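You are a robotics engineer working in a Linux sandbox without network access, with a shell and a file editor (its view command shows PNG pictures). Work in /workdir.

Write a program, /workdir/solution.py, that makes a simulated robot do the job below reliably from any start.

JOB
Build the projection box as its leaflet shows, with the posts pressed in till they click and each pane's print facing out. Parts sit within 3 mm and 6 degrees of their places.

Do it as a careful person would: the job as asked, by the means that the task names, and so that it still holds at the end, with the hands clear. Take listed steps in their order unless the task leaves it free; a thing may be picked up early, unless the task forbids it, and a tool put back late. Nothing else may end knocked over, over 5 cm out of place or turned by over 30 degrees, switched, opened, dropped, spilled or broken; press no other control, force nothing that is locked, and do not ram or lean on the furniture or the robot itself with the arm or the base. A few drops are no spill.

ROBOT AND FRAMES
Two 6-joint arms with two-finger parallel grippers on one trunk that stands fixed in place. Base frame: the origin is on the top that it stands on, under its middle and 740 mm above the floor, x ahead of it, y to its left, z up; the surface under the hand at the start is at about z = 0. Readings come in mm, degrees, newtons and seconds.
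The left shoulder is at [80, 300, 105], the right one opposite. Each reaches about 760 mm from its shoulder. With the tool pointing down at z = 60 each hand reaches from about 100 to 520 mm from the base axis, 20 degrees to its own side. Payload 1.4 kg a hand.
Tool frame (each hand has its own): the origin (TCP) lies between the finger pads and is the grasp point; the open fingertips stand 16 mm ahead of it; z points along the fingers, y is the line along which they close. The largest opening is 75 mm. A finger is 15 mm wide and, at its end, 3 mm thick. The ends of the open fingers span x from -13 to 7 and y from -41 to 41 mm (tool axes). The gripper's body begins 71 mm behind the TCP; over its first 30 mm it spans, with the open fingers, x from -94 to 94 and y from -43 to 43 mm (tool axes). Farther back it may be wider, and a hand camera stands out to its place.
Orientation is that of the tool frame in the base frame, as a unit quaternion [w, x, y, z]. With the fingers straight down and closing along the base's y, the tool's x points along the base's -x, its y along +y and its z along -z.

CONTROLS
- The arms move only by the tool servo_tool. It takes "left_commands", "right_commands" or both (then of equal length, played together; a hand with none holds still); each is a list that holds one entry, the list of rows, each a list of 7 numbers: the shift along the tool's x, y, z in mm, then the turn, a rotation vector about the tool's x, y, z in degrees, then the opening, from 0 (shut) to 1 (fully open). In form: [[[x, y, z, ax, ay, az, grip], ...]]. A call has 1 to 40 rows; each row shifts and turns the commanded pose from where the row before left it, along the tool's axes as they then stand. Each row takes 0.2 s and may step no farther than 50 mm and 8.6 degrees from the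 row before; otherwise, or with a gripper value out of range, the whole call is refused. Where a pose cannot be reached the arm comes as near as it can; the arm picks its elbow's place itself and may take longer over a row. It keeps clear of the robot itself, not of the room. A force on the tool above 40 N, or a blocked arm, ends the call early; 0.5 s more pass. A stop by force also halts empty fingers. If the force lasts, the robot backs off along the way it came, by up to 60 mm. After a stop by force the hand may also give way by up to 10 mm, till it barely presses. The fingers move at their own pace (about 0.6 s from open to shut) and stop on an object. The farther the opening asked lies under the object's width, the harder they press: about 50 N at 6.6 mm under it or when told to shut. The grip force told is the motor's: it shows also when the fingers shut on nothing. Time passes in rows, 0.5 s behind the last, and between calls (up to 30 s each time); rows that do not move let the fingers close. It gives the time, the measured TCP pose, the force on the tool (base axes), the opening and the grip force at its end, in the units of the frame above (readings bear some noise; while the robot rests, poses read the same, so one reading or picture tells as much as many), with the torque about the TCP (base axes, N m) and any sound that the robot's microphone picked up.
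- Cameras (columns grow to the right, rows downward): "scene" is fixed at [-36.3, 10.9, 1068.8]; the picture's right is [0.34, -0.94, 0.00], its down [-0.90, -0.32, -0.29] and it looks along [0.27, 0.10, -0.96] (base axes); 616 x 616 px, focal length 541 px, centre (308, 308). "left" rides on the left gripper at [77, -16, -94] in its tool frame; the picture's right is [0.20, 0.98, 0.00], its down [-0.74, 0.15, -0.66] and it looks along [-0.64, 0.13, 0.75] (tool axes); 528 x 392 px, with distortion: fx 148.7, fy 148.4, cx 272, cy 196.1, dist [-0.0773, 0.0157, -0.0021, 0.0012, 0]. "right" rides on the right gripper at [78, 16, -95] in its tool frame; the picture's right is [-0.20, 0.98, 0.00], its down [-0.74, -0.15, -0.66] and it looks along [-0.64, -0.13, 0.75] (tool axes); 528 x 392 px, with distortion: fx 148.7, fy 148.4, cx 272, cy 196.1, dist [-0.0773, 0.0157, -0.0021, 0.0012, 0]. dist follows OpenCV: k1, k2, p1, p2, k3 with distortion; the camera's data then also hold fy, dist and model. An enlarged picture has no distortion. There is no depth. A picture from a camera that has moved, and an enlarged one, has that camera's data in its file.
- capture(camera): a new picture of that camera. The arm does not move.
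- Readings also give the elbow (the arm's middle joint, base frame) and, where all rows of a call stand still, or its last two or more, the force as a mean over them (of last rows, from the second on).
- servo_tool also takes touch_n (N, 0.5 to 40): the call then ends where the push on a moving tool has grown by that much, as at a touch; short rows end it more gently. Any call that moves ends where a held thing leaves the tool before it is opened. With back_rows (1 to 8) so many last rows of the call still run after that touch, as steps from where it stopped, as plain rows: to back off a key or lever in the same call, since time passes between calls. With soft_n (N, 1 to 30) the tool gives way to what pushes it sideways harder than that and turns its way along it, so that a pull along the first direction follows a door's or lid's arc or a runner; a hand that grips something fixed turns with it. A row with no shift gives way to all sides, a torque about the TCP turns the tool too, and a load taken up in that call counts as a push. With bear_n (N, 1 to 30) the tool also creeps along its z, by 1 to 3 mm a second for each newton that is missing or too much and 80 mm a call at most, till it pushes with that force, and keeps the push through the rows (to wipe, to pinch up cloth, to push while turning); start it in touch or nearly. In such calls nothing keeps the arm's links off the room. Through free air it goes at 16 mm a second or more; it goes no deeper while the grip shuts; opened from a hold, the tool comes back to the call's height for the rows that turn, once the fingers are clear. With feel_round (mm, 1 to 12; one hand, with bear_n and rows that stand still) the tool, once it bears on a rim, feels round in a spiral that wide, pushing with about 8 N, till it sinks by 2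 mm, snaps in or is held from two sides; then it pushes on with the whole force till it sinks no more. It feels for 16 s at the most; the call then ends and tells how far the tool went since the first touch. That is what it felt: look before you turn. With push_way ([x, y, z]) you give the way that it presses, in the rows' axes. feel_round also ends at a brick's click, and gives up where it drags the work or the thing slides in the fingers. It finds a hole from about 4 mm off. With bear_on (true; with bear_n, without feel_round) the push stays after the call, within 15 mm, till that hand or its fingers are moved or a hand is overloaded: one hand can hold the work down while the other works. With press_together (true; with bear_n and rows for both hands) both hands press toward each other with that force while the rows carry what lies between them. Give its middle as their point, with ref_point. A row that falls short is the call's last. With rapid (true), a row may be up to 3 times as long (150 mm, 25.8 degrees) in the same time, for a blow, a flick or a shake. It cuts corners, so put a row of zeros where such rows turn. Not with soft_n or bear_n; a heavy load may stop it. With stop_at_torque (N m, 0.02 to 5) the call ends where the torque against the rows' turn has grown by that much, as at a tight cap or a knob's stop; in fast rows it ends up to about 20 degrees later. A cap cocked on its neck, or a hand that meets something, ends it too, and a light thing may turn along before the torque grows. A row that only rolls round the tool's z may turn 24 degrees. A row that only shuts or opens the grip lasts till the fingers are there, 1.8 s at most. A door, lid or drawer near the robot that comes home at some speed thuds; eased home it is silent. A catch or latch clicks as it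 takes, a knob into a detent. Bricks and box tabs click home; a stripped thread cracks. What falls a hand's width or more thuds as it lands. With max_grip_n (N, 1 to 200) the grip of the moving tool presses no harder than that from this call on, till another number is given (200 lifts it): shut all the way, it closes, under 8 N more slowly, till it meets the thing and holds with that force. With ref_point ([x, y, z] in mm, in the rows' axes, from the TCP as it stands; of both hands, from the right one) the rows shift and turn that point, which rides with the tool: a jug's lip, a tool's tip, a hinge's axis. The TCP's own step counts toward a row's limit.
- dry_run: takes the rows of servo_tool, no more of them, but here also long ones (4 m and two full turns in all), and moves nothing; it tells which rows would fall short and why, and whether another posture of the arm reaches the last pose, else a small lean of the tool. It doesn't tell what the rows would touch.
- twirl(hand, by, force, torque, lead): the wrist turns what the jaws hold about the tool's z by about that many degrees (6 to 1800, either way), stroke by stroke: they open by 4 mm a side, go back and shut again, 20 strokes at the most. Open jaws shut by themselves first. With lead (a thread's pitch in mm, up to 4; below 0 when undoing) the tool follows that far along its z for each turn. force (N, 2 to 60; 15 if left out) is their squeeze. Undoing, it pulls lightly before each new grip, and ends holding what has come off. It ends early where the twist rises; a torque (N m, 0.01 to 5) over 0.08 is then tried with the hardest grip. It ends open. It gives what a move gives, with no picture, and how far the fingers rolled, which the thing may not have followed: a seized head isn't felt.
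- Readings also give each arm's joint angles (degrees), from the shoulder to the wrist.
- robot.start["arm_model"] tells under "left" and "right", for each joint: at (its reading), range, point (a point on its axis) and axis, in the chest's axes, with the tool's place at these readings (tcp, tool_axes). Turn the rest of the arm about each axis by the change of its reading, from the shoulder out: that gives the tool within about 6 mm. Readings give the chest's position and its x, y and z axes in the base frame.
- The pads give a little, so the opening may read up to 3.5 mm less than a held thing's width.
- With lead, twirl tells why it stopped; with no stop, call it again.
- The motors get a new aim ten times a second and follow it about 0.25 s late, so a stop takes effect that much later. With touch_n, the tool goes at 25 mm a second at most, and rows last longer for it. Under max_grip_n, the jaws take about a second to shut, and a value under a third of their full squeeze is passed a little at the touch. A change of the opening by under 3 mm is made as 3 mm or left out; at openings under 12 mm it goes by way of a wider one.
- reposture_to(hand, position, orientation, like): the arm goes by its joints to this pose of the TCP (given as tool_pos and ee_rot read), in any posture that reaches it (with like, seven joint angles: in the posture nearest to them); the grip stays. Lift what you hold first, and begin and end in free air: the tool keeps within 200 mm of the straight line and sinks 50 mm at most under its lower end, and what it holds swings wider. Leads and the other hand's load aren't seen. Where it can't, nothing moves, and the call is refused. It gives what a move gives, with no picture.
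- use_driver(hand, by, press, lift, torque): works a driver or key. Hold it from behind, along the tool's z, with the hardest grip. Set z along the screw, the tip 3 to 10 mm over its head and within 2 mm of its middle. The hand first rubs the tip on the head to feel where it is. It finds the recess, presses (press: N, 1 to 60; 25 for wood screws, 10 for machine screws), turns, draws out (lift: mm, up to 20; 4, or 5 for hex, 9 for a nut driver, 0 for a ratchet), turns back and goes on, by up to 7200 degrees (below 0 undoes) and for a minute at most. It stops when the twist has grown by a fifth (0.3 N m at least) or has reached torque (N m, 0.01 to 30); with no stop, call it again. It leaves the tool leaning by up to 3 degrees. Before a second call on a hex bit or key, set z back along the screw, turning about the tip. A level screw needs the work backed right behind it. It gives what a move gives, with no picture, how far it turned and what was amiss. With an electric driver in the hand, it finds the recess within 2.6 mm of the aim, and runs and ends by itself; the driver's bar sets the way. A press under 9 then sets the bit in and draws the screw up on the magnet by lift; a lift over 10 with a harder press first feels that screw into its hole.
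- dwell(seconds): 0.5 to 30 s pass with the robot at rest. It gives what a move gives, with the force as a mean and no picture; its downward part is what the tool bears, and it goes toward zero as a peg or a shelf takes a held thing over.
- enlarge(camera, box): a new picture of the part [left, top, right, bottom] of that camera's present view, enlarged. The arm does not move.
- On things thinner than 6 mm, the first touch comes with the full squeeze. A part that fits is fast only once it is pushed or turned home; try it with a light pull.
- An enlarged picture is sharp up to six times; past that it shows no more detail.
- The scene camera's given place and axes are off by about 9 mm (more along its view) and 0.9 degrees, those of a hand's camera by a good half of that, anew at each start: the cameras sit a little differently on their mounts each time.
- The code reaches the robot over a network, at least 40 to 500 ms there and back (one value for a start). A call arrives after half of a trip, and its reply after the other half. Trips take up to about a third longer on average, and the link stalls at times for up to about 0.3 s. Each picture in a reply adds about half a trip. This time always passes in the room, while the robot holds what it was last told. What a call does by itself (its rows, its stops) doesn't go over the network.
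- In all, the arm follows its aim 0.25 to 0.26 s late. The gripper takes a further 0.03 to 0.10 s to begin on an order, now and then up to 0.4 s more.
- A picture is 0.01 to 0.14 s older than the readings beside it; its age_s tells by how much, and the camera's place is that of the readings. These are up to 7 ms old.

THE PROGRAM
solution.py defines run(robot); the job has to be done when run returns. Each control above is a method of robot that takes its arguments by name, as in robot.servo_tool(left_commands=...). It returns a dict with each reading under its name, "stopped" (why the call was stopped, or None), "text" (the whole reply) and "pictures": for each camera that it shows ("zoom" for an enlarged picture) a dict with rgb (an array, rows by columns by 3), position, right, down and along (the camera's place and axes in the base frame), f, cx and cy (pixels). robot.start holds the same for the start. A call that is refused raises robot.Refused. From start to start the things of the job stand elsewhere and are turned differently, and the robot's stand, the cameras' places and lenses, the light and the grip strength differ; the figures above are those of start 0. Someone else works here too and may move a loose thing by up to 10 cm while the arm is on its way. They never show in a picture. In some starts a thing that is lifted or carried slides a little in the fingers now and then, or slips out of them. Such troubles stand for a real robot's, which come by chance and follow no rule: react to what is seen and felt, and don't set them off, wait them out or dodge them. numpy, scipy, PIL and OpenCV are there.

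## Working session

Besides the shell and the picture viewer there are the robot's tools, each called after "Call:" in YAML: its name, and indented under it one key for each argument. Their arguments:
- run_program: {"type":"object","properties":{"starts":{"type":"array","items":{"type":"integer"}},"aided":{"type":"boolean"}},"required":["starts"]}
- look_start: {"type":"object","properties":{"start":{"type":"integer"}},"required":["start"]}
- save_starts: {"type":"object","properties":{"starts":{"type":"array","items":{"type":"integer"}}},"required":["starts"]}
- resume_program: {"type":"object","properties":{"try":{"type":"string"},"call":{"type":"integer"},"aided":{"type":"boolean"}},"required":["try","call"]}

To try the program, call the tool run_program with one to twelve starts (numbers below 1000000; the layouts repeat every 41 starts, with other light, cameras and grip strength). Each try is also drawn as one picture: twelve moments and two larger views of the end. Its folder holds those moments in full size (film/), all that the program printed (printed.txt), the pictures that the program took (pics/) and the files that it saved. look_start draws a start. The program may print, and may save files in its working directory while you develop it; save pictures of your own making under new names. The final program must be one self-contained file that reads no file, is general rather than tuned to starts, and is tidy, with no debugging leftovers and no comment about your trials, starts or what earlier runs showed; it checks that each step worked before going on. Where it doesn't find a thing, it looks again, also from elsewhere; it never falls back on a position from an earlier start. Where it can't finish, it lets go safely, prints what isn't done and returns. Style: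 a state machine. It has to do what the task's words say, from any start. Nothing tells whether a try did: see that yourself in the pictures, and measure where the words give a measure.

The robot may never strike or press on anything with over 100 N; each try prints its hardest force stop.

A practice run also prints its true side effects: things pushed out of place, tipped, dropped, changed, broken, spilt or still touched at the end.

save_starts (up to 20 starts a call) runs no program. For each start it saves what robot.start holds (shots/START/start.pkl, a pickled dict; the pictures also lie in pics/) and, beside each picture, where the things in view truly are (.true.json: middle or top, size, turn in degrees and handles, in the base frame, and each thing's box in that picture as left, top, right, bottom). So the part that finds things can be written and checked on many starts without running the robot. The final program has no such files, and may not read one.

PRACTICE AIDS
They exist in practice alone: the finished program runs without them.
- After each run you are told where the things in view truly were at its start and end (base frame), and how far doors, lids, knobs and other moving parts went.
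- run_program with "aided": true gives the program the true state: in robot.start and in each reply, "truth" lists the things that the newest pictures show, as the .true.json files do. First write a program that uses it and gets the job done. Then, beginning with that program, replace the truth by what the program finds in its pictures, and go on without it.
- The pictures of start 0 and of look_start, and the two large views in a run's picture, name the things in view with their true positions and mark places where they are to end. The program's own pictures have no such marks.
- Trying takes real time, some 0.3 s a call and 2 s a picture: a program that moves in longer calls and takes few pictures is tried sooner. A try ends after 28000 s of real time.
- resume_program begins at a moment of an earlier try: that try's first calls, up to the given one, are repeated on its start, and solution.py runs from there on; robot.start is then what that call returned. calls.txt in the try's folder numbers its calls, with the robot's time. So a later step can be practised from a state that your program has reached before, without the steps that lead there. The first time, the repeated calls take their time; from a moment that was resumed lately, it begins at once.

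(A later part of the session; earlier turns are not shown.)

```bash
cd /workdir && cat src/m_job.py
```

```text
# ----------------------------------------------------------------------------- the job

def leaflet_steps():
    """The seats in the leaflet's order; those of one step may be filled in any order."""
    ends, corners = [(-59, 0, 0), (59, 0, 0)], POST_PLACE * np.array(CORNERS)
    return [[Seat("block", flat(0, 0, BASE_TOP, 0), 12, [(20, -12, 0), (20, 12, 0)])],
            [Seat("boss", flat(-16, 0, BASE_TOP + 22, 0), 18, [(0, 0, -18)])],
            [Seat("post", flat(x, y, BASE_TOP, 0), 12, [(0, 0, -12)], (10, 17, 24, 31), True) for x, y in corners],
            [Seat("blue pane", flat(0, -POST_PLACE, BASE_TOP, 0), POST_HEIGHT, ends),
             Seat("green pane", flat(POST_PLACE, 0, BASE_TOP, 90), POST_HEIGHT, ends)],
            [Seat("top", flat(0, 0, BASE_TOP + POST_HEIGHT, 0), 12, [(x, y, 0) for x, y in corners])]]


class Job:
    """The state machine. Each state is a method that returns the next state's name."""

    SETBACKS, VISITS = 10, 150

    def __init__(self, robot):
        self.cell, self.steps = Cell(robot), leaflet_steps()
        self.seat = self.plan = self.mounting = self.trouble = self.attempt = None
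        self.calibrated, self.setbacks, self.visits = False, 0, 0

    def step(self, state):
        """Runs a state. Trouble leads to recovery, and too much of it with one part to giving up."""
        self.visits += 1
        try:
            following = getattr(self, state)()
        except Exception as trouble:
            print("Setback in the state '%s': %s" % (state, trouble))
            self.trouble, following = trouble, "recover"
            self.setbacks += 1
        if state in ("give_up", "finish"):
            return {"give_up": "finish", "finish": None}[state]
        return following if self.setbacks <= self.SETBACKS and self.visits <= self.VISITS else "give_up"

    @property
    def holder(self):
        return next((arm for arm in self.cell.arms if arm.load), None)

    def open_seats(self):
        return [[seat for seat in step if seat.thing is None] for step in self.steps]

    def parts_for(self, seat):
        return [thing for thing in self.cell.things if thing.name == seat.name and thing.seat is None]

    def hardness(self, seat, filled):
        """The cost of getting at a seat once some other seats are filled."""
        planner = Planner(self.cell, self.parts_for(seat)[0], 1.0)
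        for other in set(filled) - {seat}:
            planner.boxes += self.parts_for(other)[0].shape.solid.at(self.cell.calibration.base() @ other.T)
        return min(planner.seat_costs(arm, seat, planner.shape.grasps)[0].min() for arm in self.cell.arms)

    def make_plan(self, things):
        for daring in (0.0, 1.0, 2.0):
            plan = None
            for thing in things:
                plan = Planner(self.cell, thing, daring).plan(self.seat, plan.cost if plan else np.inf) or plan
            if plan:
                return plan
        raise Trouble("no way to bring the " + self.seat.name + " to its place")

    # ------------------------------------------------------------------------- getting to know the place

    def start(self):
        look_for(self.cell, self.cell.scene, self.cell.missing(), CERTAIN)
        for arm in self.cell.arms:
            arm.glide(moved(arm.tool, (0, 0, 80), (0, -30, 0)), 20)
            arm.swing(PARK[arm.side])
        look_for(self.cell, self.cell.scene, self.cell.missing())
        return "search"

    def search(self):
        cell = self.cell
        wanted = [thing for thing in cell.missing() if self.calibrated or thing is cell.base]
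        search_for(cell, wanted)
        for thing in wanted:
            if thing.T is None and thing is not cell.leaflet:
                raise Trouble("the " + thing.name + " cannot be found")
        return "calibrate" if not self.calibrated else "carry" if self.holder else "choose"

    def calibrate(self):
        cell = self.cell
        for arm in cell.arms:
            sightings = calibrate(cell, arm)
            cell.park(arm)
            if sightings < 4:
                raise Lost(cell.base)
        if not tie_scene(cell):
            cell.lose(cell.base)
            cell.calibration.forget()
            raise Lost(cell.base)
        self.calibrated = True
        return "search"

    # ------------------------------------------------------------------------- bringing a part

    def choose(self):
        """Of the seats that are next, those that are easy to get at with the others filled are left for later.
        If one kind of part keeps giving trouble, another kind of the same step goes first."""
        seats, due = next(filter(None, self.open_seats()), None), {}
        if seats is None:
            return "finish"
        while seats:
            easiest = min(seats, key=lambda seat: self.hardness(seat, seats))
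            seats.remove(easiest)
            due[easiest.name] = easiest
        self.seat = list(due.values())[-1 - self.setbacks // 2 % len(due)]
        try:
            self.plan = self.make_plan(self.parts_for(self.seat))
        except Trouble:
            return "survey"
        return "locate"

    def survey(self):
        """A part that seems hard to get at may have been misjudged from afar."""
        cell, things = self.cell, self.parts_for(self.seat)
        thing = things[self.setbacks % len(things)]
        arm = cell.arms[bool(thing.T[1, 3] < 0)]
        cell.park(cell.other(arm))
        locate(cell, arm, thing)
        self.plan = self.make_plan(things)
        return "locate"

    def locate(self):
        """Measures the part from a posture like the one that will take it."""
        cell, thing, (arm, k) = self.cell, self.plan.thing, self.plan.holds[0]
        cell.park(cell.other(arm))
        self.attempt = thing, arm, k
        locate(cell, arm, thing, stand_off(arm, thing.shape, thing.T, k))
        self.plan = self.make_plan([thing])
        return "pick"

    def pick(self):
        cell, thing, (arm, k) = self.cell, self.plan.thing, self.plan.holds[0]
        cell.park(cell.other(arm))
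        self.attempt = thing, arm, k
        if abs(approach(cell, arm, thing, k, self.plan.spare)).max() > 14:
            self.plan = self.make_plan([thing])
            return "pick"
        grip(arm, thing, k)
        return "carry" if lift(cell, arm) else "locate"

    def carry(self):
        try:
            self.plan = self.make_plan([self.plan.thing])
        except Trouble:
            put_down(self.cell, self.holder)
            raise
        return "pass_on" if self.plan.meetings else "present"

    def pass_on(self):
        self.attempt = self.plan.thing, *self.plan.holds[1]
        hand_over(self.cell, self.holder, self.plan.holds[1][1], self.plan.meetings[0])
        return "carry"

    # ------------------------------------------------------------------------- mounting it

    def present(self):
        self.attempt = self.plan.thing, *self.plan.holds[0]
        self.mounting = Mounting(self.cell, self.holder, self.seat, self.plan.turn)
        self.mounting.arrive()
        if self.mounting.shifted() > 5:
            return "carry"
        self.mounting.call_helper()
        self.mounting.hover()
        return "align"

    def align(self):
        mounting = self.mounting
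        for n in range(6):
            mounting.gauge(2.0 if mounting.misses and not n else 1.0)
            confirmed = mounting.lined_up(1.5) and (n > 0 or mounting.misses > 0)
            if not mounting.align(0.5 if confirmed else 0.8):
                mounting.hover()
            elif confirmed:
                return "insert"
        raise Trouble("the " + mounting.thing.name + " cannot be lined up")

    def insert(self):
        if not (self.mounting.peck() or self.mounting.coax()):
            return "back_off"
        self.mounting.lower()
        return "press"

    def press(self):
        return "release" if self.mounting.press() else "back_off"

    def back_off(self):
        self.mounting.back_off()
        if self.mounting.shifted() > 10:
            raise Trouble("the " + self.mounting.thing.name + " has moved in the fingers")
        if self.mounting.misses > 4 or self.mounting.jams > 1:
            raise Trouble("the " + self.mounting.thing.name + " does not go in")
        if (self.mounting.misses + self.mounting.blind) % 2 == 0:
            self.mounting.look_again()
        return "align"

    def release(self):
        mounting, thing = self.mounting, self.mounting.thing
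        thing.lift = self.seat.depth + RISE
        try:
            let_go(mounting.arm, thing.shape.rises[mounting.arm.grasp] * EZ)
        except Trouble:
            self.check_hands()
        if not (self.seat.clicks or mounting.inspect() or mounting.inspect()):
            raise Trouble("the " + thing.name + " does not sit in its place")
        thing.seat, self.seat.thing = self.seat.T @ mounting.turn, thing
        self.attempt, self.setbacks, self.visits = None, 0, 0
        return "choose"

    # ------------------------------------------------------------------------- trouble and the end

    def check_hands(self):
        """Finds out what the hands still hold, and takes them out of tight places."""
        cell = self.cell
        reply = cell.robot.dwell(seconds=1.5)
        for arm in cell.arms:
            arm.read(reply)
            if arm.load and arm.width < SHUT:
                cell.lose(arm.load)
            elif not arm.load and arm.opening == 0:
                arm.fingers(min(arm.width + RELEASE, OPENING))
        for arm in sorted(cell.arms, key=lambda a: a.load is not None):
            with contextlib.suppress(Trouble):
                withdraw(cell, arm)

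    def recover(self):
        cell, trouble = self.cell, self.trouble
        if self.holder and self.holder.clicked and self.seat.clicks:
            return "release"
        if self.attempt:
            self.attempt[0].shun(*self.attempt[1:])
            self.attempt = None
        self.check_hands()
        if self.holder:
            cell.in_hand(self.holder)
        if isinstance(trouble, Lost) and not any(arm.load is trouble.thing for arm in cell.arms):
            cell.lose(trouble.thing)
        return "search"

    def give_up(self):
        self.check_hands()
        if self.holder:
            put_down(self.cell, self.holder)

    def finish(self):
        undone = [seat.name for step in self.open_seats() for seat in step]
        print("Not mounted: " + ", ".join(undone) + "." if undone else "The projection box is built.")
        for arm in self.cell.arms:
            self.cell.park(arm)


def run(robot):
    job, state = Job(robot), "start"
    while state:
        state = job.step(state)
```

```bash
cd /workdir && cat src/i_hands.py && cat runs/059_start1075/log.txt | tail -80
```

```text
# ----------------------------------------------------------------------------- taking and passing parts

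def calibrate(cell, arm, count=6):
    """Looks at the base from the postures about which the arm's model is least sure."""
    calibration, done = cell.calibration, 0
    for _ in range(2 * count):
        middle = apply(calibration.base(), BASE_TOP * EZ)
        q, C = cell.postures(arm, middle, 280, 12000)
        eye = C[:, :3, 3] - middle
        q = q[(eye[:, 2] > 0.55 * norm(eye)) & (norm(eye) > 190) & (norm(eye) < 400)][:200]
        gaps = cell.space(arm).clearance(q)
        q = q[gaps > max(min(45 if done else 70, gaps.max(initial=0) - 8), 28)][:16]
        if not len(q):
            continue
        gains = [np.linalg.slogdet(calibration.doubt(arm.side, v))[1] * (done > 0) - norm((v - arm.q) * Router.WEIGHTS) / 500 for v in q]
        try:
            cell.travel(arm, q[np.argmax(gains)])
            X = inv(arm.camera) @ calibration.base()
            found = cell.base_in(arm, [arm.shoot(apply(X, cell.base.shape.corners), 10 if done else 28)], 1.0 if done else 4.0)
        except Trouble:
            continue
        if found.share > 0.65:
            calibration.learn(arm.side, arm.q, arm.push, found)
            done += 1
        if done == count:
            break
    return done


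def stand_off(arm, shape, T, k):
    return arm.readings(T @ shape.grasps[k] @ backed(shape.ways[k] + STAND_OFF))


def examine(cell, arm, thing):
    """Measures a loose part from where a hand is and gives the score; a doubtful fit is set against all other ways to rest."""
    try:
        score = cell.sight(arm, thing, thing.T, cell.doubt(arm, thing)).score
    except Lost:
        score = 0.0
    found = spot(cell, arm, arm.shoot(), thing) if score < CERTAIN else None
    if found and found.score > score + 0.06:
        score, thing.T, thing.cov = found.score, arm.camera @ found.X, found.error()
    if score and thing.shape.lettering is not None and not cell.read_print(arm, thing):
        score /= 2
    return score


def locate(cell, arm, thing, near=None):
    """Measures a loose part, if need be from several sides, and never against the background of its twins."""
    def dislike(rays):
        return 6 * np.maximum(0.45 * norm(face) - abs(rays @ face), 0) + 6 * np.maximum(abs(rays[:, 2] + 0.77) - 0.08, 0) \
            + crowding(rays, cell.twins([thing]) - thing.T[:3, 3]) + staleness(rays, views)

    shape, views, results = thing.shape, [], []
    for enough in (CERTAIN - 0.02, SURE, 0.0):
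        face, points = thing.T[:3, :3] @ shape.face, apply(thing.T, shape.corners + 0.2 * (shape.middle - shape.corners))
        cell.travel(arm, cell.viewpoint(arm, points, 230, dislike, [thing], near=near))
        views.append(unit(points.mean(0) - arm.camera[:3, 3]))
        results.append((examine(cell, arm, thing), thing.T, thing.cov))
        score, thing.T, thing.cov = max(results, key=lambda result: result[0])
        if not score:
            raise Lost(thing)
        if score > enough:
            return
        thing.cov = shape.leeway(thing.T)


def approach(cell, arm, thing, k, spare=APPROACH):
    """Brings the open fingers up to a part and measures it from there; tells how far off it was."""
    shape, T, passed = thing.shape, cell.place_of(thing), cell.other(arm).load is thing
    cell.travel(arm, stand_off(arm, shape, T, k), min(shape.widths[k] + spare, OPENING), passed)
    cell.sight(arm, thing, T, cell.doubt(arm, thing) if passed else thing.cov + carry(spread(3.0, 1.0), pose(shape.middle)))
    return twist(inv(T @ shape.grasps[k]) @ thing.T @ shape.grasps[k])


def grip(arm, thing, k, passed=False):
    """Slides the fingers round a part that has just been measured, and shuts them. Held askew, a part would jam in its rack."""
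    shape, opening = thing.shape, arm.opening
    goal = thing.T @ shape.grasps[k]
    arm.glide(goal @ backed(shape.ways[k]), 6, relax=False)
    arm.glide(goal @ backed(shape.ways[k] - 14), 5, relax=False)
    arm.settle(goal @ backed(shape.ways[k] - 14), 2.5)
    arm.glide(goal, 5, relax=False)
    arm.settle(goal)
    if shape.racked(thing.T) and not thing.handled:
        thing.rack = shape.socket.at(thing.T)
    G, thing.handled = inv(thing.T) @ arm.tool, True
    if shape.bearings[k]:
        arm.glide(goal @ backed(-4), 2, relax=False)
        arm.press(16 * EZ, shape.bearings[k])
        arm.opening = 0.0
        arm.drive([arm.aim] * 4)
        G[:3, 3] += (shape.grasps[k, :3, 3] - G[:3, 3]) @ G[:3, 2] * G[:3, 2]
    arm.fingers(0.0)
    if not max(shape.widths[k] - 4.5, SHUT) < arm.width < shape.widths[k] + (0.3 if shape.racked(thing.T) and not passed else 3):
        arm.fingers(opening)
        arm.glide(arm.tool @ backed(shape.ways[k]))
        raise Trouble("the fingers did not get the " + thing.name)
    # The pads square the part; only what lies in their plane stays as it was before they shut.
    slip = twist(inv(shape.grasps[k]) @ G) * (1, 0, 1, 0, 1, 0)
    arm.load, arm.grasp, arm.hold, arm.clicked = thing, k, inv(shape.grasps[k] @ step(slip)), False


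def lift(cell, arm):
    """Lifts the part that has been gripped. If it slides toward the fingertips, it is set back; tells whether it is still held."""
    thing, taken, hold, width = arm.load, arm.tool, arm.hold, arm.width
    arm.glide(raised(taken, thing.lift), 5)
    cell.in_hand(arm)
    slide = twist(arm.hold @ inv(hold)) * (1, 0, 1, 0, 1, 0)
    if norm(slide[:3]) < 7 and abs(slide[4]) < 15 and arm.width > width - 1.5:
        return True
    goal = taken @ inv(step(slide))
    for aside in (0, 1.5, -1.5):
        arm.glide(goal @ pose(aside * EY - 2 * goal[2, :3]), 3)
        if arm.tool[2, 3] < goal[2, 3] + 4:
            let_go(arm, -thing.shape.ways[arm.grasp] * arm.tool[:3, 2])
            return False
        arm.glide(raised(goal, thing.lift), 5)
    cell.in_hand(arm)
    return True


def let_go(arm, shift):
    """Opens the fingers and takes them off the part by a shift."""
    thing, k = arm.load, arm.grasp
    thing.T, arm.load = arm.tool @ arm.hold, None
    arm.fingers(min(thing.shape.widths[k] + RELEASE, OPENING))
    arm.glide(moved(arm.tool, shift), 5)


def hand_over(cell, giver, k, T):
    """The other hand takes the part, which is held out to it at T, by grasp k."""
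    thing, taker = giver.load, cell.other(giver)
    cell.travel(giver, giver.readings(T @ inv(giver.hold)))
    thing.cov = cell.in_hand(giver) + spread(2, 1)
    approach(cell, taker, thing, k)
    grip(taker, thing, k, True)
    let_go(giver, -50 * giver.tool[:3, 2])
    cell.in_hand(taker)


def withdraw(cell, arm):
    """Takes a hand that is close to something straight out: an empty one back along its fingers, a loaded one upward."""
    space = cell.space(arm)
    if space.clearance(arm.q) > 8:
        return
    ways = np.arange(10, 141, 10.0)[:, None]
    back = -arm.tool[:3, 2]
    directions = [EZ, unit(2 * EZ + back), back] if arm.load else [back, unit(EZ + back), EZ]
    options = []
    for n, direction in enumerate(directions):
        q = arm.readings(moved(arm.tool, ways * direction))
        gaps = np.where(np.minimum.accumulate(room(q)) > 1, space.clearance(q), -999)
        worth = np.minimum(gaps, 15) + 2 * np.minimum.accumulate(gaps) - 0.02 * ways[:, 0] - 4 * n
        options.append((worth.max(), ways[worth.argmax()] * direction))
    worth, shift = max(options, key=lambda option: option[0])
    if worth > -500:
        arm.glide(moved(arm.tool, shift), 5)


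def put_down(cell, arm):
    """Lays the held part on a free spot of the worktop, as low as it can lie."""
    thing, rests = arm.load, np.concatenate(arm.load.shape.rests[:arm.load.shape.usual])
    T = moved(rests[RANDOM.integers(len(rests), size=3000)], RANDOM.uniform((220, -350, 0), (450, 350, 0), (3000, 3)))
    q = arm.readings(np.stack([T, raised(T, LIFT)], 1) @ inv(arm.hold))
    T, q = T[room(q).min(1) > 5], q[room(q).min(1) > 5]
    space = cell.space(arm, OPENING, alone=True)
    space.floor, space.boxes = -15.0, space.boxes + cell.racks()
    costs = tightness(space.clearance(q).min(1), 6, 8) + apply(T, thing.shape.middle[None])[:, 0, 2] / 15 + abs(T[:, 1, 3]) / 300
    if not np.isfinite(costs).any():
        raise Trouble("no place to put the " + thing.name + " down")
    cell.travel(arm, q[costs.argmin(), 1])
    arm.glide(raised(T[costs.argmin()], -4) @ inv(arm.hold), 3)
    let_go(arm, -thing.shape.ways[arm.grasp] * arm.tool[:3, 2])
    thing.cov, thing.lift = carry(spread(6, 6), pose(thing.shape.middle)), LIFT
102  199.3  spot left base None
104  199.3   fit053 spot r base share 0.93 n 410 moved [-1.1 -5.4 -5.  -2.  -2.7  2.7] d 437 1.4s
104  199.3   fit054 spot r base share 0.92 n 410 moved [-0. -0. -0. -0. -0. -0.] d 437 0.6s
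104  199.3  spot right base 0.92 ??
104  199.3 STATE calibrate (real 286 s)
104  199.3 PRINT Setback in the state 'calibrate': the base is not where it was
104  199.3 TROUBLE calibrate:90 < step:30 Lost
104  199.3 STATE recover (real 286 s)
105  214.5 STATE search (real 288 s)
107  214.5   fit055 spot s base share 0.16 n 277 moved [  5.6 -15.7 -21.3  -0.1   0.2  12. ] d 1283 3.5s
108  214.5   fit056 spot s base share 0.11 n 361 moved [15.8 -0.9 11.7 -0.   0.2 -8. ] d 1268 1.5s
108  214.5  spot scene base None
109  214.5  spot left base None
111  214.5   fit057 spot r base share 0.93 n 401 moved [-0.1 -4.  -5.  -2.2 -2.4 -7.3] d 437 1.4s
111  214.5   fit058 spot r base share 0.93 n 401 moved [ 0.  0. -0.  0. -0. -0.] d 437 1.2s
111  214.5  spot right base 0.93 ??
111  214.5 STATE calibrate (real 304 s)
111  214.5 PRINT Setback in the state 'calibrate': the base is not where it was
111  214.5 TROUBLE calibrate:90 < step:30 Lost
111  214.5 STATE recover (real 305 s)
112  228.3 STATE search (real 307 s)
114  228.3   fit059 spot s base share 0.16 n 280 moved [  6.3 -16.3 -22.4  -0.1   0.4  12. ] d 1284 1.9s
115  228.3   fit060 spot s base share 0.11 n 371 moved [10.  -1.5 10.9 -0.3 -0.5 -8. ] d 1269 1.6s
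115  228.3  spot scene base None
116  228.3  spot left base None
118  228.3   fit061 spot r base share 0.92 n 404 moved [-0.1 -4.  -5.  -2.2 -2.4 -7.3] d 437 1.1s
118  228.3   fit062 spot r base share 0.92 n 404 moved [ 0.  0. -0. -0. -0. -0.] d 437 1.5s
118  228.3  spot right base 0.92 ??
118  228.3 STATE calibrate (real 322 s)
118  228.3 PRINT Setback in the state 'calibrate': the base is not where it was
118  228.3 TROUBLE calibrate:90 < step:30 Lost
118  228.3 STATE recover (real 322 s)
119  242.0 STATE search (real 325 s)
121  242.0   fit063 spot s base share 0.16 n 283 moved [  3.5 -16.4 -16.7   0.5   0.9  13.2] d 1278 1.9s
122  242.0   fit064 spot s base share 0.10 n 373 moved [20.5 -0.2  1.1 -0.9  0.2 -7.6] d 1281 1.6s
122  242.0  spot scene base None
123  242.0  spot left base None
125  242.0   fit065 spot r base share 0.94 n 419 moved [ 2.1  2.  -5.1 -2.1 -2.6 -2.3] d 437 0.7s
125  242.0   fit066 spot r base share 0.94 n 419 moved [ 0. -0. -0. -0. -0. -0.] d 437 1.0s
125  242.0  spot right base 0.94 ??
125  242.0 STATE calibrate (real 339 s)
125  242.0 PRINT Setback in the state 'calibrate': the base is not where it was
125  242.0 TROUBLE calibrate:90 < step:30 Lost
125  242.0 STATE recover (real 340 s)
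126  255.4 STATE search (real 342 s)
128  255.4   fit067 spot s base share 0.13 n 276 moved [ -0.4 -12.1 -11.4   0.3   0.7  14.6] d 1271 4.5s
129  255.4   fit068 spot s base share 0.11 n 362 moved [ 7.2  1.8 12.6 -0.3 -0.1 -8.2] d 1265 2.8s
129  255.4  spot scene base None
130  255.4  spot left base None
132  255.4   fit069 spot r base share 0.92 n 410 moved [ 1.  -5.  -5.1 -2.  -2.7  2.7] d 437 1.9s
132  255.4   fit070 spot r base share 0.92 n 410 moved [ 0. -0. -0. -0. -0. -0.] d 437 2.1s
132  255.4  spot right base 0.92 ??
132  255.4 STATE calibrate (real 364 s)
132  255.4 PRINT Setback in the state 'calibrate': the base is not where it was
132  255.4 TROUBLE calibrate:90 < step:30 Lost
132  255.4 STATE recover (real 365 s)
133  269.2 STATE search (real 367 s)
135  269.2   fit071 spot s base share 0.13 n 265 moved [ -3.2  -2.4 -11.    0.3   0.6  14.7] d 1266 2.2s
136  269.2   fit072 spot s base share 0.10 n 337 moved [-5.5 -1.6 -7.  -0.1 -0.4 -2.8] d 1284 2.1s
137  269.2   fit073 spot s base share 0.06 n 311 moved [-6.  -2.1  4.9  0.2  0.6  8.7] d 1249 1.8s
137  269.2  spot scene base None
138  269.2  spot left base None
140  269.2   fit074 spot r base share 0.92 n 404 moved [-1.5 -2.4 -5.  -2.  -2.6  2.7] d 437 1.7s
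140  269.2   fit075 spot r base share 0.92 n 404 moved [-0. -0. -0. -0. -0. -0.] d 437 2.1s
140  269.2  spot right base 0.92 ??
140  269.2 STATE calibrate (real 388 s)
140  269.2 PRINT Setback in the state 'calibrate': the base is not where it was
140  269.2 TROUBLE calibrate:90 < step:30 Lost
140  269.2 STATE recover (real 389 s)
141  285.2 STATE search (real 391 s)
143  285.2   fit076 spot s base share 0.15 n 279 moved [  6.3 -16.4 -22.5  -0.    0.3  12.1] d 1284 2.6s
144  285.2   fit077 spot s base share 0.08 n 355 moved [ 31.5   3.8  -1.8   0.2  -0.2 -22.3] d 1290 1.9s
144  285.2  spot scene base None
145  285.2  spot left base None
147  285.2   fit078 spot r base share 0.93 n 401 moved [-0.1 -3.9 -5.1 -2.2 -2.4 -7.3] d 437 2.3s
147  285.2   fit079 spot r base share 0.92 n 401 moved [ 0.  0. -0. -0. -0. -0.] d 437 1.9s
147  285.2  spot right base 0.92 ??
147  285.2 STATE calibrate (real 409 s)
147  285.2 PRINT Setback in the state 'calibrate': the base is not where it was
147  285.2 TROUBLE calibrate:90 < step:30 Lost
```

```bash
cd /workdir && head -130 runs/059_start1075/log.txt | cut -c1-170; ls runs/059_start1075 runs/059_start1075/ck runs/059_start1075/pics | head -80
```

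```text
  0    0.0 STATE start (real 0 s)
  2    0.0   fit001 spot s leaflet share 1.00 n 169 moved [ 3.1  1.6 -5.2  0.5 -0.5 -0.2] d 1253 2.5s
  2    0.0   fit002 spot s leaflet share 1.00 n 168 moved [-0.1  0.1  0.1  0.1  0.   0.1] d 1252 0.6s
  2    0.0  spot scene leaflet 0.62 ??
  3    0.0   fit003 spot s base share 0.14 n 252 moved [ -0.7   6.5  -5.1   0.6  -0.3 -11.4] d 1276 2.9s
  4    0.0   fit004 spot s base share 0.10 n 305 moved [  0.   14.5  -7.9  -0.6   0.6 -10.2] d 1266 3.7s
  4    0.0  spot scene base None
  4    0.0  spot scene block None
  4    0.0  spot scene boss None
  5    0.0   fit005 spot s top share 0.94 n 370 moved [-1.2  0.4  3.1 -0.4 -0.3 -2.5] d 1183 1.9s
  5    0.0   fit006 spot s top share 0.94 n 370 moved [-0.   0.   0.1  0.   0.  -0. ] d 1183 1.1s
  6    0.0   fit007 spot s top share 0.21 n 448 moved [ -6.6  -3.    6.4   1.4   0.6 -12.6] d 1147 4.3s
  7    0.0   fit008 spot s top share 0.35 n 558 moved [-11.5  -4.3  -1.6  -0.9   0.7 -22.6] d 1195 3.0s
  7    0.0  spot scene top 0.72 ??
  8    0.0   fit009 spot s blue pane share 0.71 n 285 moved [ -1.2   6.  -14.    1.6   0.4   4.1] d 1264 1.2s
  8    0.0   fit010 spot s blue pane share 0.72 n 287 moved [ 0.5  0.3 -1.  -0.   0.  -0. ] d 1265 0.3s
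  9    0.0   fit011 spot s blue pane share 0.58 n 278 moved [15.   1.8 -4.6  1.9  1.2 -7.7] d 1247 0.8s
  9    0.0   fit012 spot s blue pane share 0.71 n 287 moved [17.5  2.1 -7.6 -0.2 -0.8 -0.1] d 1262 1.3s
 10    0.0   fit013 spot s blue pane share 0.43 n 296 moved [ 7.9 12.1  9.8 -2.2  2.6  4.9] d 1303 1.4s
 11    0.0   fit014 spot s blue pane share 0.22 n 329 moved [   3.2   -5.7   -1.4    7.3   -4.7 -178.9] d 1251 2.5s
 11    0.0  spot scene blue pane 0.72 ??
 12    0.0   fit015 spot s green pane share 0.76 n 215 moved [-21.8   2.6  -4.2   2.   -0.    4.2] d 1277 1.5s
 12    0.0   fit016 spot s green pane share 0.80 n 198 moved [ 0.3  0.2 -0.5  0.  -0.  -0. ] d 1278 1.0s
 13    0.0   fit017 spot s green pane share 0.79 n 194 moved [11.8  2.5 -2.1  2.3 -0.4  4.2] d 1275 0.8s
 13    0.0   fit018 spot s green pane share 0.80 n 196 moved [ 0.5  0.3 -1.5 -0.2  0.3  0.1] d 1276 0.3s
 14    0.0   fit019 spot s green pane share 0.35 n 241 moved [ 5.2  5.4 -4.4 -1.6  3.9  0. ] d 1277 1.1s
 14    0.0  spot scene green pane 0.60 ??
 15    0.0   fit020 spot s post share 0.85 n 352 moved [ 0.6 -5.4 -8.9  0.9  0.1  4.3] d 1245 2.0s
 15    0.0   fit021 spot s post share 0.85 n 381 moved [ 0.5 -1.3 -1.  -0.4 -0.1 -0.1] d 1247 1.1s
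 15    0.0  spot scene post 0.84 ??
 23   44.4   fit022 spot s leaflet share 1.00 n 254 moved [ 4.3  5.4 -7.3  1.1  0.1  0.4] d 1255 1.0s
 23   44.4   fit023 spot s leaflet share 1.00 n 254 moved [-0.3  0.2  0.4  0.1 -0.   0.1] d 1254 0.4s
 23   44.4  spot scene leaflet 0.96 ??
 23   44.4  spot scene base None
 23   44.4  spot scene block None
 23   44.4  spot scene boss None
 24   44.4   fit024 spot s top share 0.92 n 372 moved [-0.6 -0.9  0.3 -0.6 -0.7 -2.6] d 1186 1.4s
 24   44.4   fit025 spot s top share 0.92 n 372 moved [-0.1  0.1  0.2  0.   0.   0. ] d 1186 1.2s
 25   44.4   fit026 spot s top share 0.20 n 447 moved [ -6.7  -3.    6.5   1.4   0.3 -12.6] d 1147 3.1s
 26   44.4   fit027 spot s top share 0.35 n 557 moved [-11.2  -6.5  -5.7  -1.4   0.5 -22.7] d 1200 1.6s
 26   44.4  spot scene top 0.71 ??
 26   44.4  spot scene blue pane None
 26   44.4  spot scene green pane None
 27   44.4   fit028 spot s post share 0.14 n 210 moved [ 4.2 -8.5 -5.2 -2.8 -1.9 -0.7] d 1116 0.8s
 28   44.4   fit029 spot s post share 0.07 n 629 moved [  1.2 -12.6   5.4 -16.    0.3  -2.3] d 1144 0.8s
 28   44.4  spot scene post None
 28   44.4 STATE search (real 97 s)
 29   44.4  spot scene base None
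 30   44.4  spot left base None
 31   44.4  spot right base None
 34   68.2  spot left base None
 35   68.2  spot scene base None
 41   81.3   fit030 spot r base share 0.20 n 509 moved [  9.2   4.1   2.9   8.    2.5 -14.3] d 385 2.6s
 42   81.3   fit031 spot r base share 0.22 n 381 moved [ -6.8  80.8 -10.2  -1.4   5.7 -10.4] d 556 2.9s
 43   81.3   fit032 spot r base share 0.29 n 436 moved [-14.6  17.3   3.5   0.   -2.7   4. ] d 552 1.9s
 44   81.3   fit033 spot r base share 0.06 n 451 moved [  4.2 -10.7  18.1   4.8  -0.6  -2.2] d 436 1.8s
 44   81.3  spot right base None
 45   81.3  spot scene base None
 50  102.9  spot left base None
 51  102.9  spot scene base None
 54  111.1  spot left base None
 55  111.1  spot scene base None
 58  117.8  spot left base None
 59  117.8  spot scene base None
 62  124.9  spot left base None
 63  124.9  spot scene base None
 66  131.2  spot left base None
 67  131.2  spot scene base None
 73  147.3   fit034 spot r base share 0.93 n 405 moved [-1.3 -2.9 -5.1 -2.  -2.7  2.8] d 437 1.7s
 73  147.3   fit035 spot r base share 0.93 n 405 moved [ 0. -0. -0. -0. -0. -0.] d 437 1.3s
 73  147.3  spot right base 0.93 ??
 73  147.3 STATE calibrate (real 183 s)
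 73  147.3 PRINT Setback in the state 'calibrate': the base is not where it was
 73  147.3 TROUBLE calibrate:90 < step:30 Lost
 73  147.3 STATE recover (real 184 s)
 74  153.7 STATE search (real 186 s)
 76  153.7   fit036 spot s base share 0.16 n 283 moved [  1.8 -14.7 -13.3   0.8   1.2  12.9] d 1274 3.8s
 77  153.7   fit037 spot s base share 0.09 n 370 moved [33.6 -5.6 -1.7 -1.1  0.2 -7.4] d 1285 1.9s
 77  153.7  spot scene base None
 78  153.7  spot left base None
 80  153.7   fit038 spot r base share 0.93 n 410 moved [ 2.1 -1.2 -5.1 -2.1 -2.6 -2.3] d 437 1.3s
 80  153.7   fit039 spot r base share 0.93 n 410 moved [ 0. -0. -0. -0. -0. -0.] d 437 3.3s
 80  153.7  spot right base 0.93 ??
 80  153.7 STATE calibrate (real 207 s)
 80  153.7 PRINT Setback in the state 'calibrate': the base is not where it was
 80  153.7 TROUBLE calibrate:90 < step:30 Lost
 80  153.7 STATE recover (real 208 s)
 81  168.0 STATE search (real 211 s)
 83  168.0   fit040 spot s base share 0.14 n 273 moved [  2.8  -8.8 -18.4   0.1   0.8  12.5] d 1277 3.9s
 84  168.0   fit041 spot s base share 0.10 n 334 moved [-16.   -1.1   3.8  -0.2   0.4  -3.3] d 1269 2.9s
 85  168.0   fit042 spot s base share 0.07 n 340 moved [5.  3.3 6.6 0.6 0.3 0.6] d 1249 1.8s
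 85  168.0  spot scene base None
 86  168.0  spot left base None
 88  168.0   fit043 spot r base share 0.93 n 404 moved [-1.4 -2.7 -5.1 -2.  -2.6  2.7] d 437 1.9s
 88  168.0   fit044 spot r base share 0.93 n 404 moved [ 0. -0. -0. -0. -0. -0.] d 437 2.3s
 88  168.0  spot right base 0.93 ??
 88  168.0 STATE calibrate (real 235 s)
 88  168.0 PRINT Setback in the state 'calibrate': the base is not where it was
 88  168.0 TROUBLE calibrate:90 < step:30 Lost
 88  168.0 STATE recover (real 236 s)
 89  183.5 STATE search (real 239 s)
 91  183.5   fit045 spot s base share 0.17 n 279 moved [  1.9 -14.6 -13.5   0.5   1.3  12.9] d 1274 4.1s
 92  183.5   fit046 spot s base share 0.09 n 344 moved [  1.5  -2.2 -10.8  -0.5   0.2  -2.5] d 1291 2.3s
 93  183.5   fit047 spot s base share 0.07 n 322 moved [ 3.1  0.7 -5.5 -0.3  0.9  6.3] d 1263 2.0s
 93  183.5  spot scene base None
 94  183.5  spot left base None
 96  183.5   fit048 spot r base share 0.92 n 407 moved [-0.2  3.5 -5.  -2.2 -2.4 -7.3] d 437 1.8s
 96  183.5   fit049 spot r base share 0.92 n 407 moved [ 0. -0. -0. -0. -0. -0.] d 437 1.2s
 96  183.5  spot right base 0.92 ??
 96  183.5 STATE calibrate (real 262 s)
 96  183.5 PRINT Setback in the state 'calibrate': the base is not where it was
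 96  183.5 TROUBLE calibrate:90 < step:30 Lost
 96  183.5 STATE recover (real 262 s)
 97  199.3 STATE search (real 266 s)
 99  199.3   fit050 spot s base share 0.15 n 280 moved [  4.9 -15.2 -19.8  -0.1   0.6  12.1] d 1281 3.8s
100  199.3   fit051 spot s base share 0.09 n 340 moved [-0.4 -2.3 -6.  -1.   0.5 -2.6] d 1286 1.7s
101  199.3   fit052 spot s base share 0.09 n 291 moved [  3.4 -14.2 -12.8  -0.2   0.5  -6.1] d 1265 1.2s
101  199.3  spot scene base None
102  199.3  spot left base None
104  199.3   fit053 spot r base share 0.93 n 410 moved [-1.1 -5.4 -5.  -2.  -2.7  2.7] d 437 1.4s
104  199.3   fit054 spot r base share 0.92 n 410 moved [-0. -0. -0. -0. -0. -0.] d 437 0.6s
104  199.3  spot right base 0.92 ??
104  199.3 STATE calibrate (real 286 s)
104  199.3 PRINT Setback in the state 'calibrate': the base is not where it was
104  199.3 TROUBLE calibrate:90 < step:30 Lost
104  199.3 STATE recover (real 286 s)
105  214.5 STATE search (real 288 s)
107  214.5   fit055 spot s base share 0.16 n 277 moved [  5.6 -15.7 -21.3  -0.1   0.2  12. ] d 1283 3.5s
108  214.5   fit056 spot s base share 0.11 n 361 moved [15.8 -0.9 11.7 -0.   0.2 -8. ] d 1268 1.5s
108  214.5  spot scene base None
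runs/059_start1075:
calls.txt
ck
film
film.png
fits
log.txt
pics
printed.txt
solution.py

runs/059_start1075/ck:
0_start.pkl
104_calibrate.pkl
104_recover.pkl
105_search.pkl
111_calibrate.pkl
111_recover.pkl
112_search.pkl
118_calibrate.pkl
118_recover.pkl
119_search.pkl
125_calibrate.pkl
125_recover.pkl
126_search.pkl
132_calibrate.pkl
132_recover.pkl
133_search.pkl
140_calibrate.pkl
140_recover.pkl
141_search.pkl
147_calibrate.pkl
28_search.pkl
73_calibrate.pkl
73_recover.pkl
74_search.pkl
80_calibrate.pkl
80_recover.pkl
81_search.pkl
88_calibrate.pkl
88_recover.pkl
89_search.pkl
96_calibrate.pkl
96_recover.pkl
97_search.pkl

runs/059_start1075/pics:
000_left.json
000_left.png
000_right.json
000_right.png
000_scene.json
000_scene.png
001_scene.json
001_scene.png
002_zoom.json
002_zoom.png
003_zoom.json
003_zoom.png
004_zoom.json
004_zoom.png
006_zoom.json
006_zoom.png
007_zoom.json
007_zoom.png
008_zoom.json
008_zoom.png
010_zoom.json
010_zoom.png
011_zoom.json
011_zoom.png
012_zoom.json
012_zoom.png
014_zoom.json
014_zoom.png
015_zoom.json
015_zoom.png
016_zoom.json
016_zoom.png
017_zoom.json
```

```bash
cd /workdir && cat src/h_find.py
```

```text
# ----------------------------------------------------------------------------- finding things

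WORKTOP = np.array([(40, -780), (720, 780)])
CERTAIN, SURE, LIKELY = 0.85, 0.76, 0.6
AREAS = [(300, 420), (300, -380), (300, 0), (150, 550), (470, 480), (150, 170), (470, 120), (150, -170), (450, -200), (200, -580)]


def colour_match(picture, tints, marks, X, shifts=np.zeros((1, 3))):
    """How well the picture has a shape's colours, for each shift of each of its poses X in the camera's frame."""
    total = 1.0
    for kind, points in marks:
        uv = picture.project(apply(X, points) + shifts[:, None, None])
        u, v = np.moveaxis(np.clip(np.round(uv), 0, picture.size - 1).astype(int), -1, 0)
        total = total * ((tints[kind][v, u] * picture.holds(uv, 0)).mean(-1) + 0.1)
    return total ** (1 / len(marks)) - 0.1


def guesses(cell, eye, picture, thing):
    """Yields, place by place and the best first, resting poses that would put a thing's colours where the picture has them."""
    shape, C = thing.shape, eye.camera
    kinds = {kind for kind, _ in shape.marks}
    alike = [(t, T) for t, T in cell.standing([thing]) if t is cell.leaflet or kinds & {kind for kind, _ in t.shape.marks}]
    covers = sum((t.shape.solid.at(T) for t, T in alike), cell.body(eye, 1.0) if DARK in kinds else Boxes())
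    free = picture.uncovered(covers.grown(3).at(inv(C)))
    tints = {kind: picture.tint(kind) * free for kind in kinds}
    poses, scores, labels = [np.zeros((0, 4, 4))], [np.zeros(0)], [np.zeros(0)]
    for (kind, points), (n, rests) in itertools.product(shape.marks, enumerate(shape.rests[:None if thing.handled else shape.usual])):
        rays = picture.rays(np.argwhere(tints[kind] > 0.4)[:, ::-1]) @ C[:3, :3].T
        rays, anchors = rays[rays[:, 2] < -0.1], apply(rests, points[:1])[:, 0]
        places = C[:3, 3] + rays * (anchors[0, 2] - C[2, 3]) / rays[:, 2:]
        places = places[((places[:, :2] > WORKTOP[0]) & (places[:, :2] < WORKTOP[1])).all(1)]
        places = RANDOM.permutation(places[np.unique(np.round(places[:, :2] / 3), axis=0, return_index=True)[1]])[:2500]
        score = colour_match(picture, tints, shape.marks, inv(C) @ moved(rests, -anchors), places @ C[:3, :3])
        where, which = np.nonzero(score > max(0.25, 0.5 * score.max(initial=0)))
        poses.append(moved(rests[which], places[where] - anchors[which]))
        scores.append(score[where, which] + 0.05 * (n == 0))
        labels.append(1000 * n + which)
    order = np.argsort(-np.concatenate(scores))
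    poses, scores, labels = (np.concatenate(v)[order] for v in (poses, scores, labels))
    middles = apply(poses, shape.middle[None])[:, 0]
    left = np.ones(len(poses), bool)
    for twin, T in alike:
        left &= (twin.name != thing.name) | (norm((middles - apply(T, shape.middle))[:, :2]) > 30)
    while left.any():
        near = left & (norm((middles - middles[left.argmax()])[:, :2]) < 15 + 0.15 * np.ptp(shape.corners, axis=0).max())
        good = np.flatnonzero(near & (scores > 0.7 * scores[left.argmax()]))
        yield scores[good[0]], poses[np.sort(good[np.unique(labels[good], return_index=True)[1]])[:40]]
        left &= ~near


def spot(cell, eye, picture, thing):
    """The best fit of a thing that rests anywhere in a camera's view, or None. A mere likeness is kept as a hint."""
    shape, C, best, shake = thing.shape, eye.camera, None, eye.doubt()[3:, 3:].trace() / 3
    twins = [apply(T, shape.middle) for twin, T in cell.standing([thing]) if twin.name == thing.name]
    model, screens = cell.model_of(thing), cell.screens(eye, cell.parts_of(thing))
    for likeness, poses in itertools.islice(guesses(cell, eye, picture, thing), 4):
        X = inv(C) @ poses
        if thing.last_seen is None and likeness > 0.6:
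            thing.last_seen = poses[0]
        if in_view(model, picture, X[0], screens) < 0.35:
            continue
        depth = np.r_[inv(X[0])[:3, 3] - shape.middle, 0, 0, 0] * DEG
        cov = shape.leeway(poses[0]) + shake * carry(spread(0, 1) + np.outer(depth, depth), pose(shape.middle))
        close = eye.shoot(apply(X, shape.corners).reshape(-1, 3), 8)
        found = fit(model, [close], X, cov, screens + shape.rack(poses[0], C), tries=500)
        if found.score > LIKELY - 0.1:
            T = shape.grounded(C @ found.X, C[:3, 3]) if shape.racked(C @ found.X) and eye is not cell.scene else C @ found.X
            found = max(found, fit(model, [close], [inv(C) @ T], cov, screens + shape.rack(T, C)), key=lambda f: f.score)
        found.score *= min(in_view(model, close, found.X, screens) / 0.65, 1)
        found.score -= (0.04 if thing.handled else shape.tumble) * (tilt_of(C @ found.X) > 30)
        if eye is cell.scene:
            found.X = inv(C) @ shape.grounded(C @ found.X, C[:3, 3])
        found.X = inv(C) @ shape.levelled(C @ found.X)
        middle = apply(C @ found.X, shape.middle)
        colours = colour_match(close, {kind: close.tint(kind) for kind, _ in shape.marks}, shape.marks, found.X[None])
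        if found.score > (best.score if best else LIKELY) and colours > 0.3 and all(norm(middle - twin) > 30 for twin in twins):
            best = found
        if best and best.score > SURE:
            break
    return best


def look_for(cell, eye, things, least=LIKELY):
    """Notes the places of those of the things that a camera sees from where it is."""
    things, absent = [thing for thing in things if cell.trusts(eye, thing)], set()
    picture = eye.shoot() if things else None
    for thing in things:
        found = None if thing.name in absent else spot(cell, eye, picture, thing)
        if found is None or found.score < least:
            absent.add(thing.name)
            continue
        shape, thing.T, thing.lift = thing.shape, eye.camera @ found.X, LIFT
        thing.cov = shape.leeway(thing.T) if shape.racked(thing.T) else found.error() + carry(spread(6, 1.5), pose(shape.middle))
        thing.first_seen = thing.T if thing.first_seen is None else thing.first_seen
        if thing is cell.base:
            cell.calibration.new_place(thing.T)


def staleness(rays, earlier):
    """The cost of looking along much the same lines as before."""
    return sum(3 * np.exp(-12 * norm(rays - ray) ** 2) for ray in earlier)


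def crowding(rays, twins):
    """The cost of looking at a place with twins, given by their offsets from it, in front of it or behind it."""
    twins = twins[(norm(twins) > 30) & (norm(twins) < 135)]
    aside = abs(np.cross(unit(rays * (1, 1, 0))[:, None], twins)[..., 2]).min(1, initial=99)
    return np.clip((42 - aside) / 3, 0, 4)


def search_for(cell, things):
    """Looks for things from where the cameras are, then where they were last and beside their twins, then all over the worktop."""
    def still():
        return [thing for thing in things if thing.T is None]

    for eye in [cell.scene] + cell.arms:
        look_for(cell, eye, still())
    tried, lines = np.zeros((0, 2)), []
    while still() and len(tried) < 24:
        twins = cell.twins(still())
        leads = [thing.last_seen[:2, 3] for thing in still() if thing.last_seen is not None] + list(twins[:, :2])
        places = np.array(leads + AREAS)
        near = norm(places[:, None] - tried) < 45
        n = np.argmin(near.sum(1) + 1.5 * (np.arange(len(places)) >= len(leads)))
        (x, y), earlier = places[n], [lines[k] for k in np.flatnonzero(near[n])]
        arm = cell.arms[bool(y < 0) ^ bool(len(earlier) % 2 and abs(y) < 280)]
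        arm = cell.other(arm) if arm.load else arm
        points = np.array(spots((x - 70, x + 70), (y - 70, y + 70), (10, 100)))
        with contextlib.suppress(Trouble):
            cell.park(cell.other(arm))
            cell.travel(arm, cell.viewpoint(arm, points, 380, lambda rays: 4 * np.maximum(rays[:, 2] + 0.75, 0)
                                            + staleness(rays, earlier) + crowding(rays, twins - (x, y, 0))))
            for eye in (arm, cell.scene):
                look_for(cell, eye, still())
        tried = np.r_[tried, [(x, y)]]
        lines.append(unit(points.mean(0) - arm.camera[:3, 3]))


def tie_scene(cell):
    """Brings what the fixed camera has found into the frame of the calibrated arms. Tells whether the base stood still meanwhile."""
    found = cell.trusts(cell.scene, cell.base) and spot(cell, cell.scene, cell.scene.shoot(), cell.base)
    if not found:
        return True
    B = cell.scene.camera @ found.X
    if norm(offset(cell.base.T, B)[[0, 1, 5]]) > 5:
        return False
    shift = cell.calibration.base() @ inv(flat(B[0, 3], B[1, 3], 0, yaw_of(B)))
    cell.scene.mounted, cell.slack = shift @ cell.scene.mounted, cell.slack / 2
    for thing in cell.things:
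        thing.T = None if thing.T is None else shift @ thing.T
    return True
```

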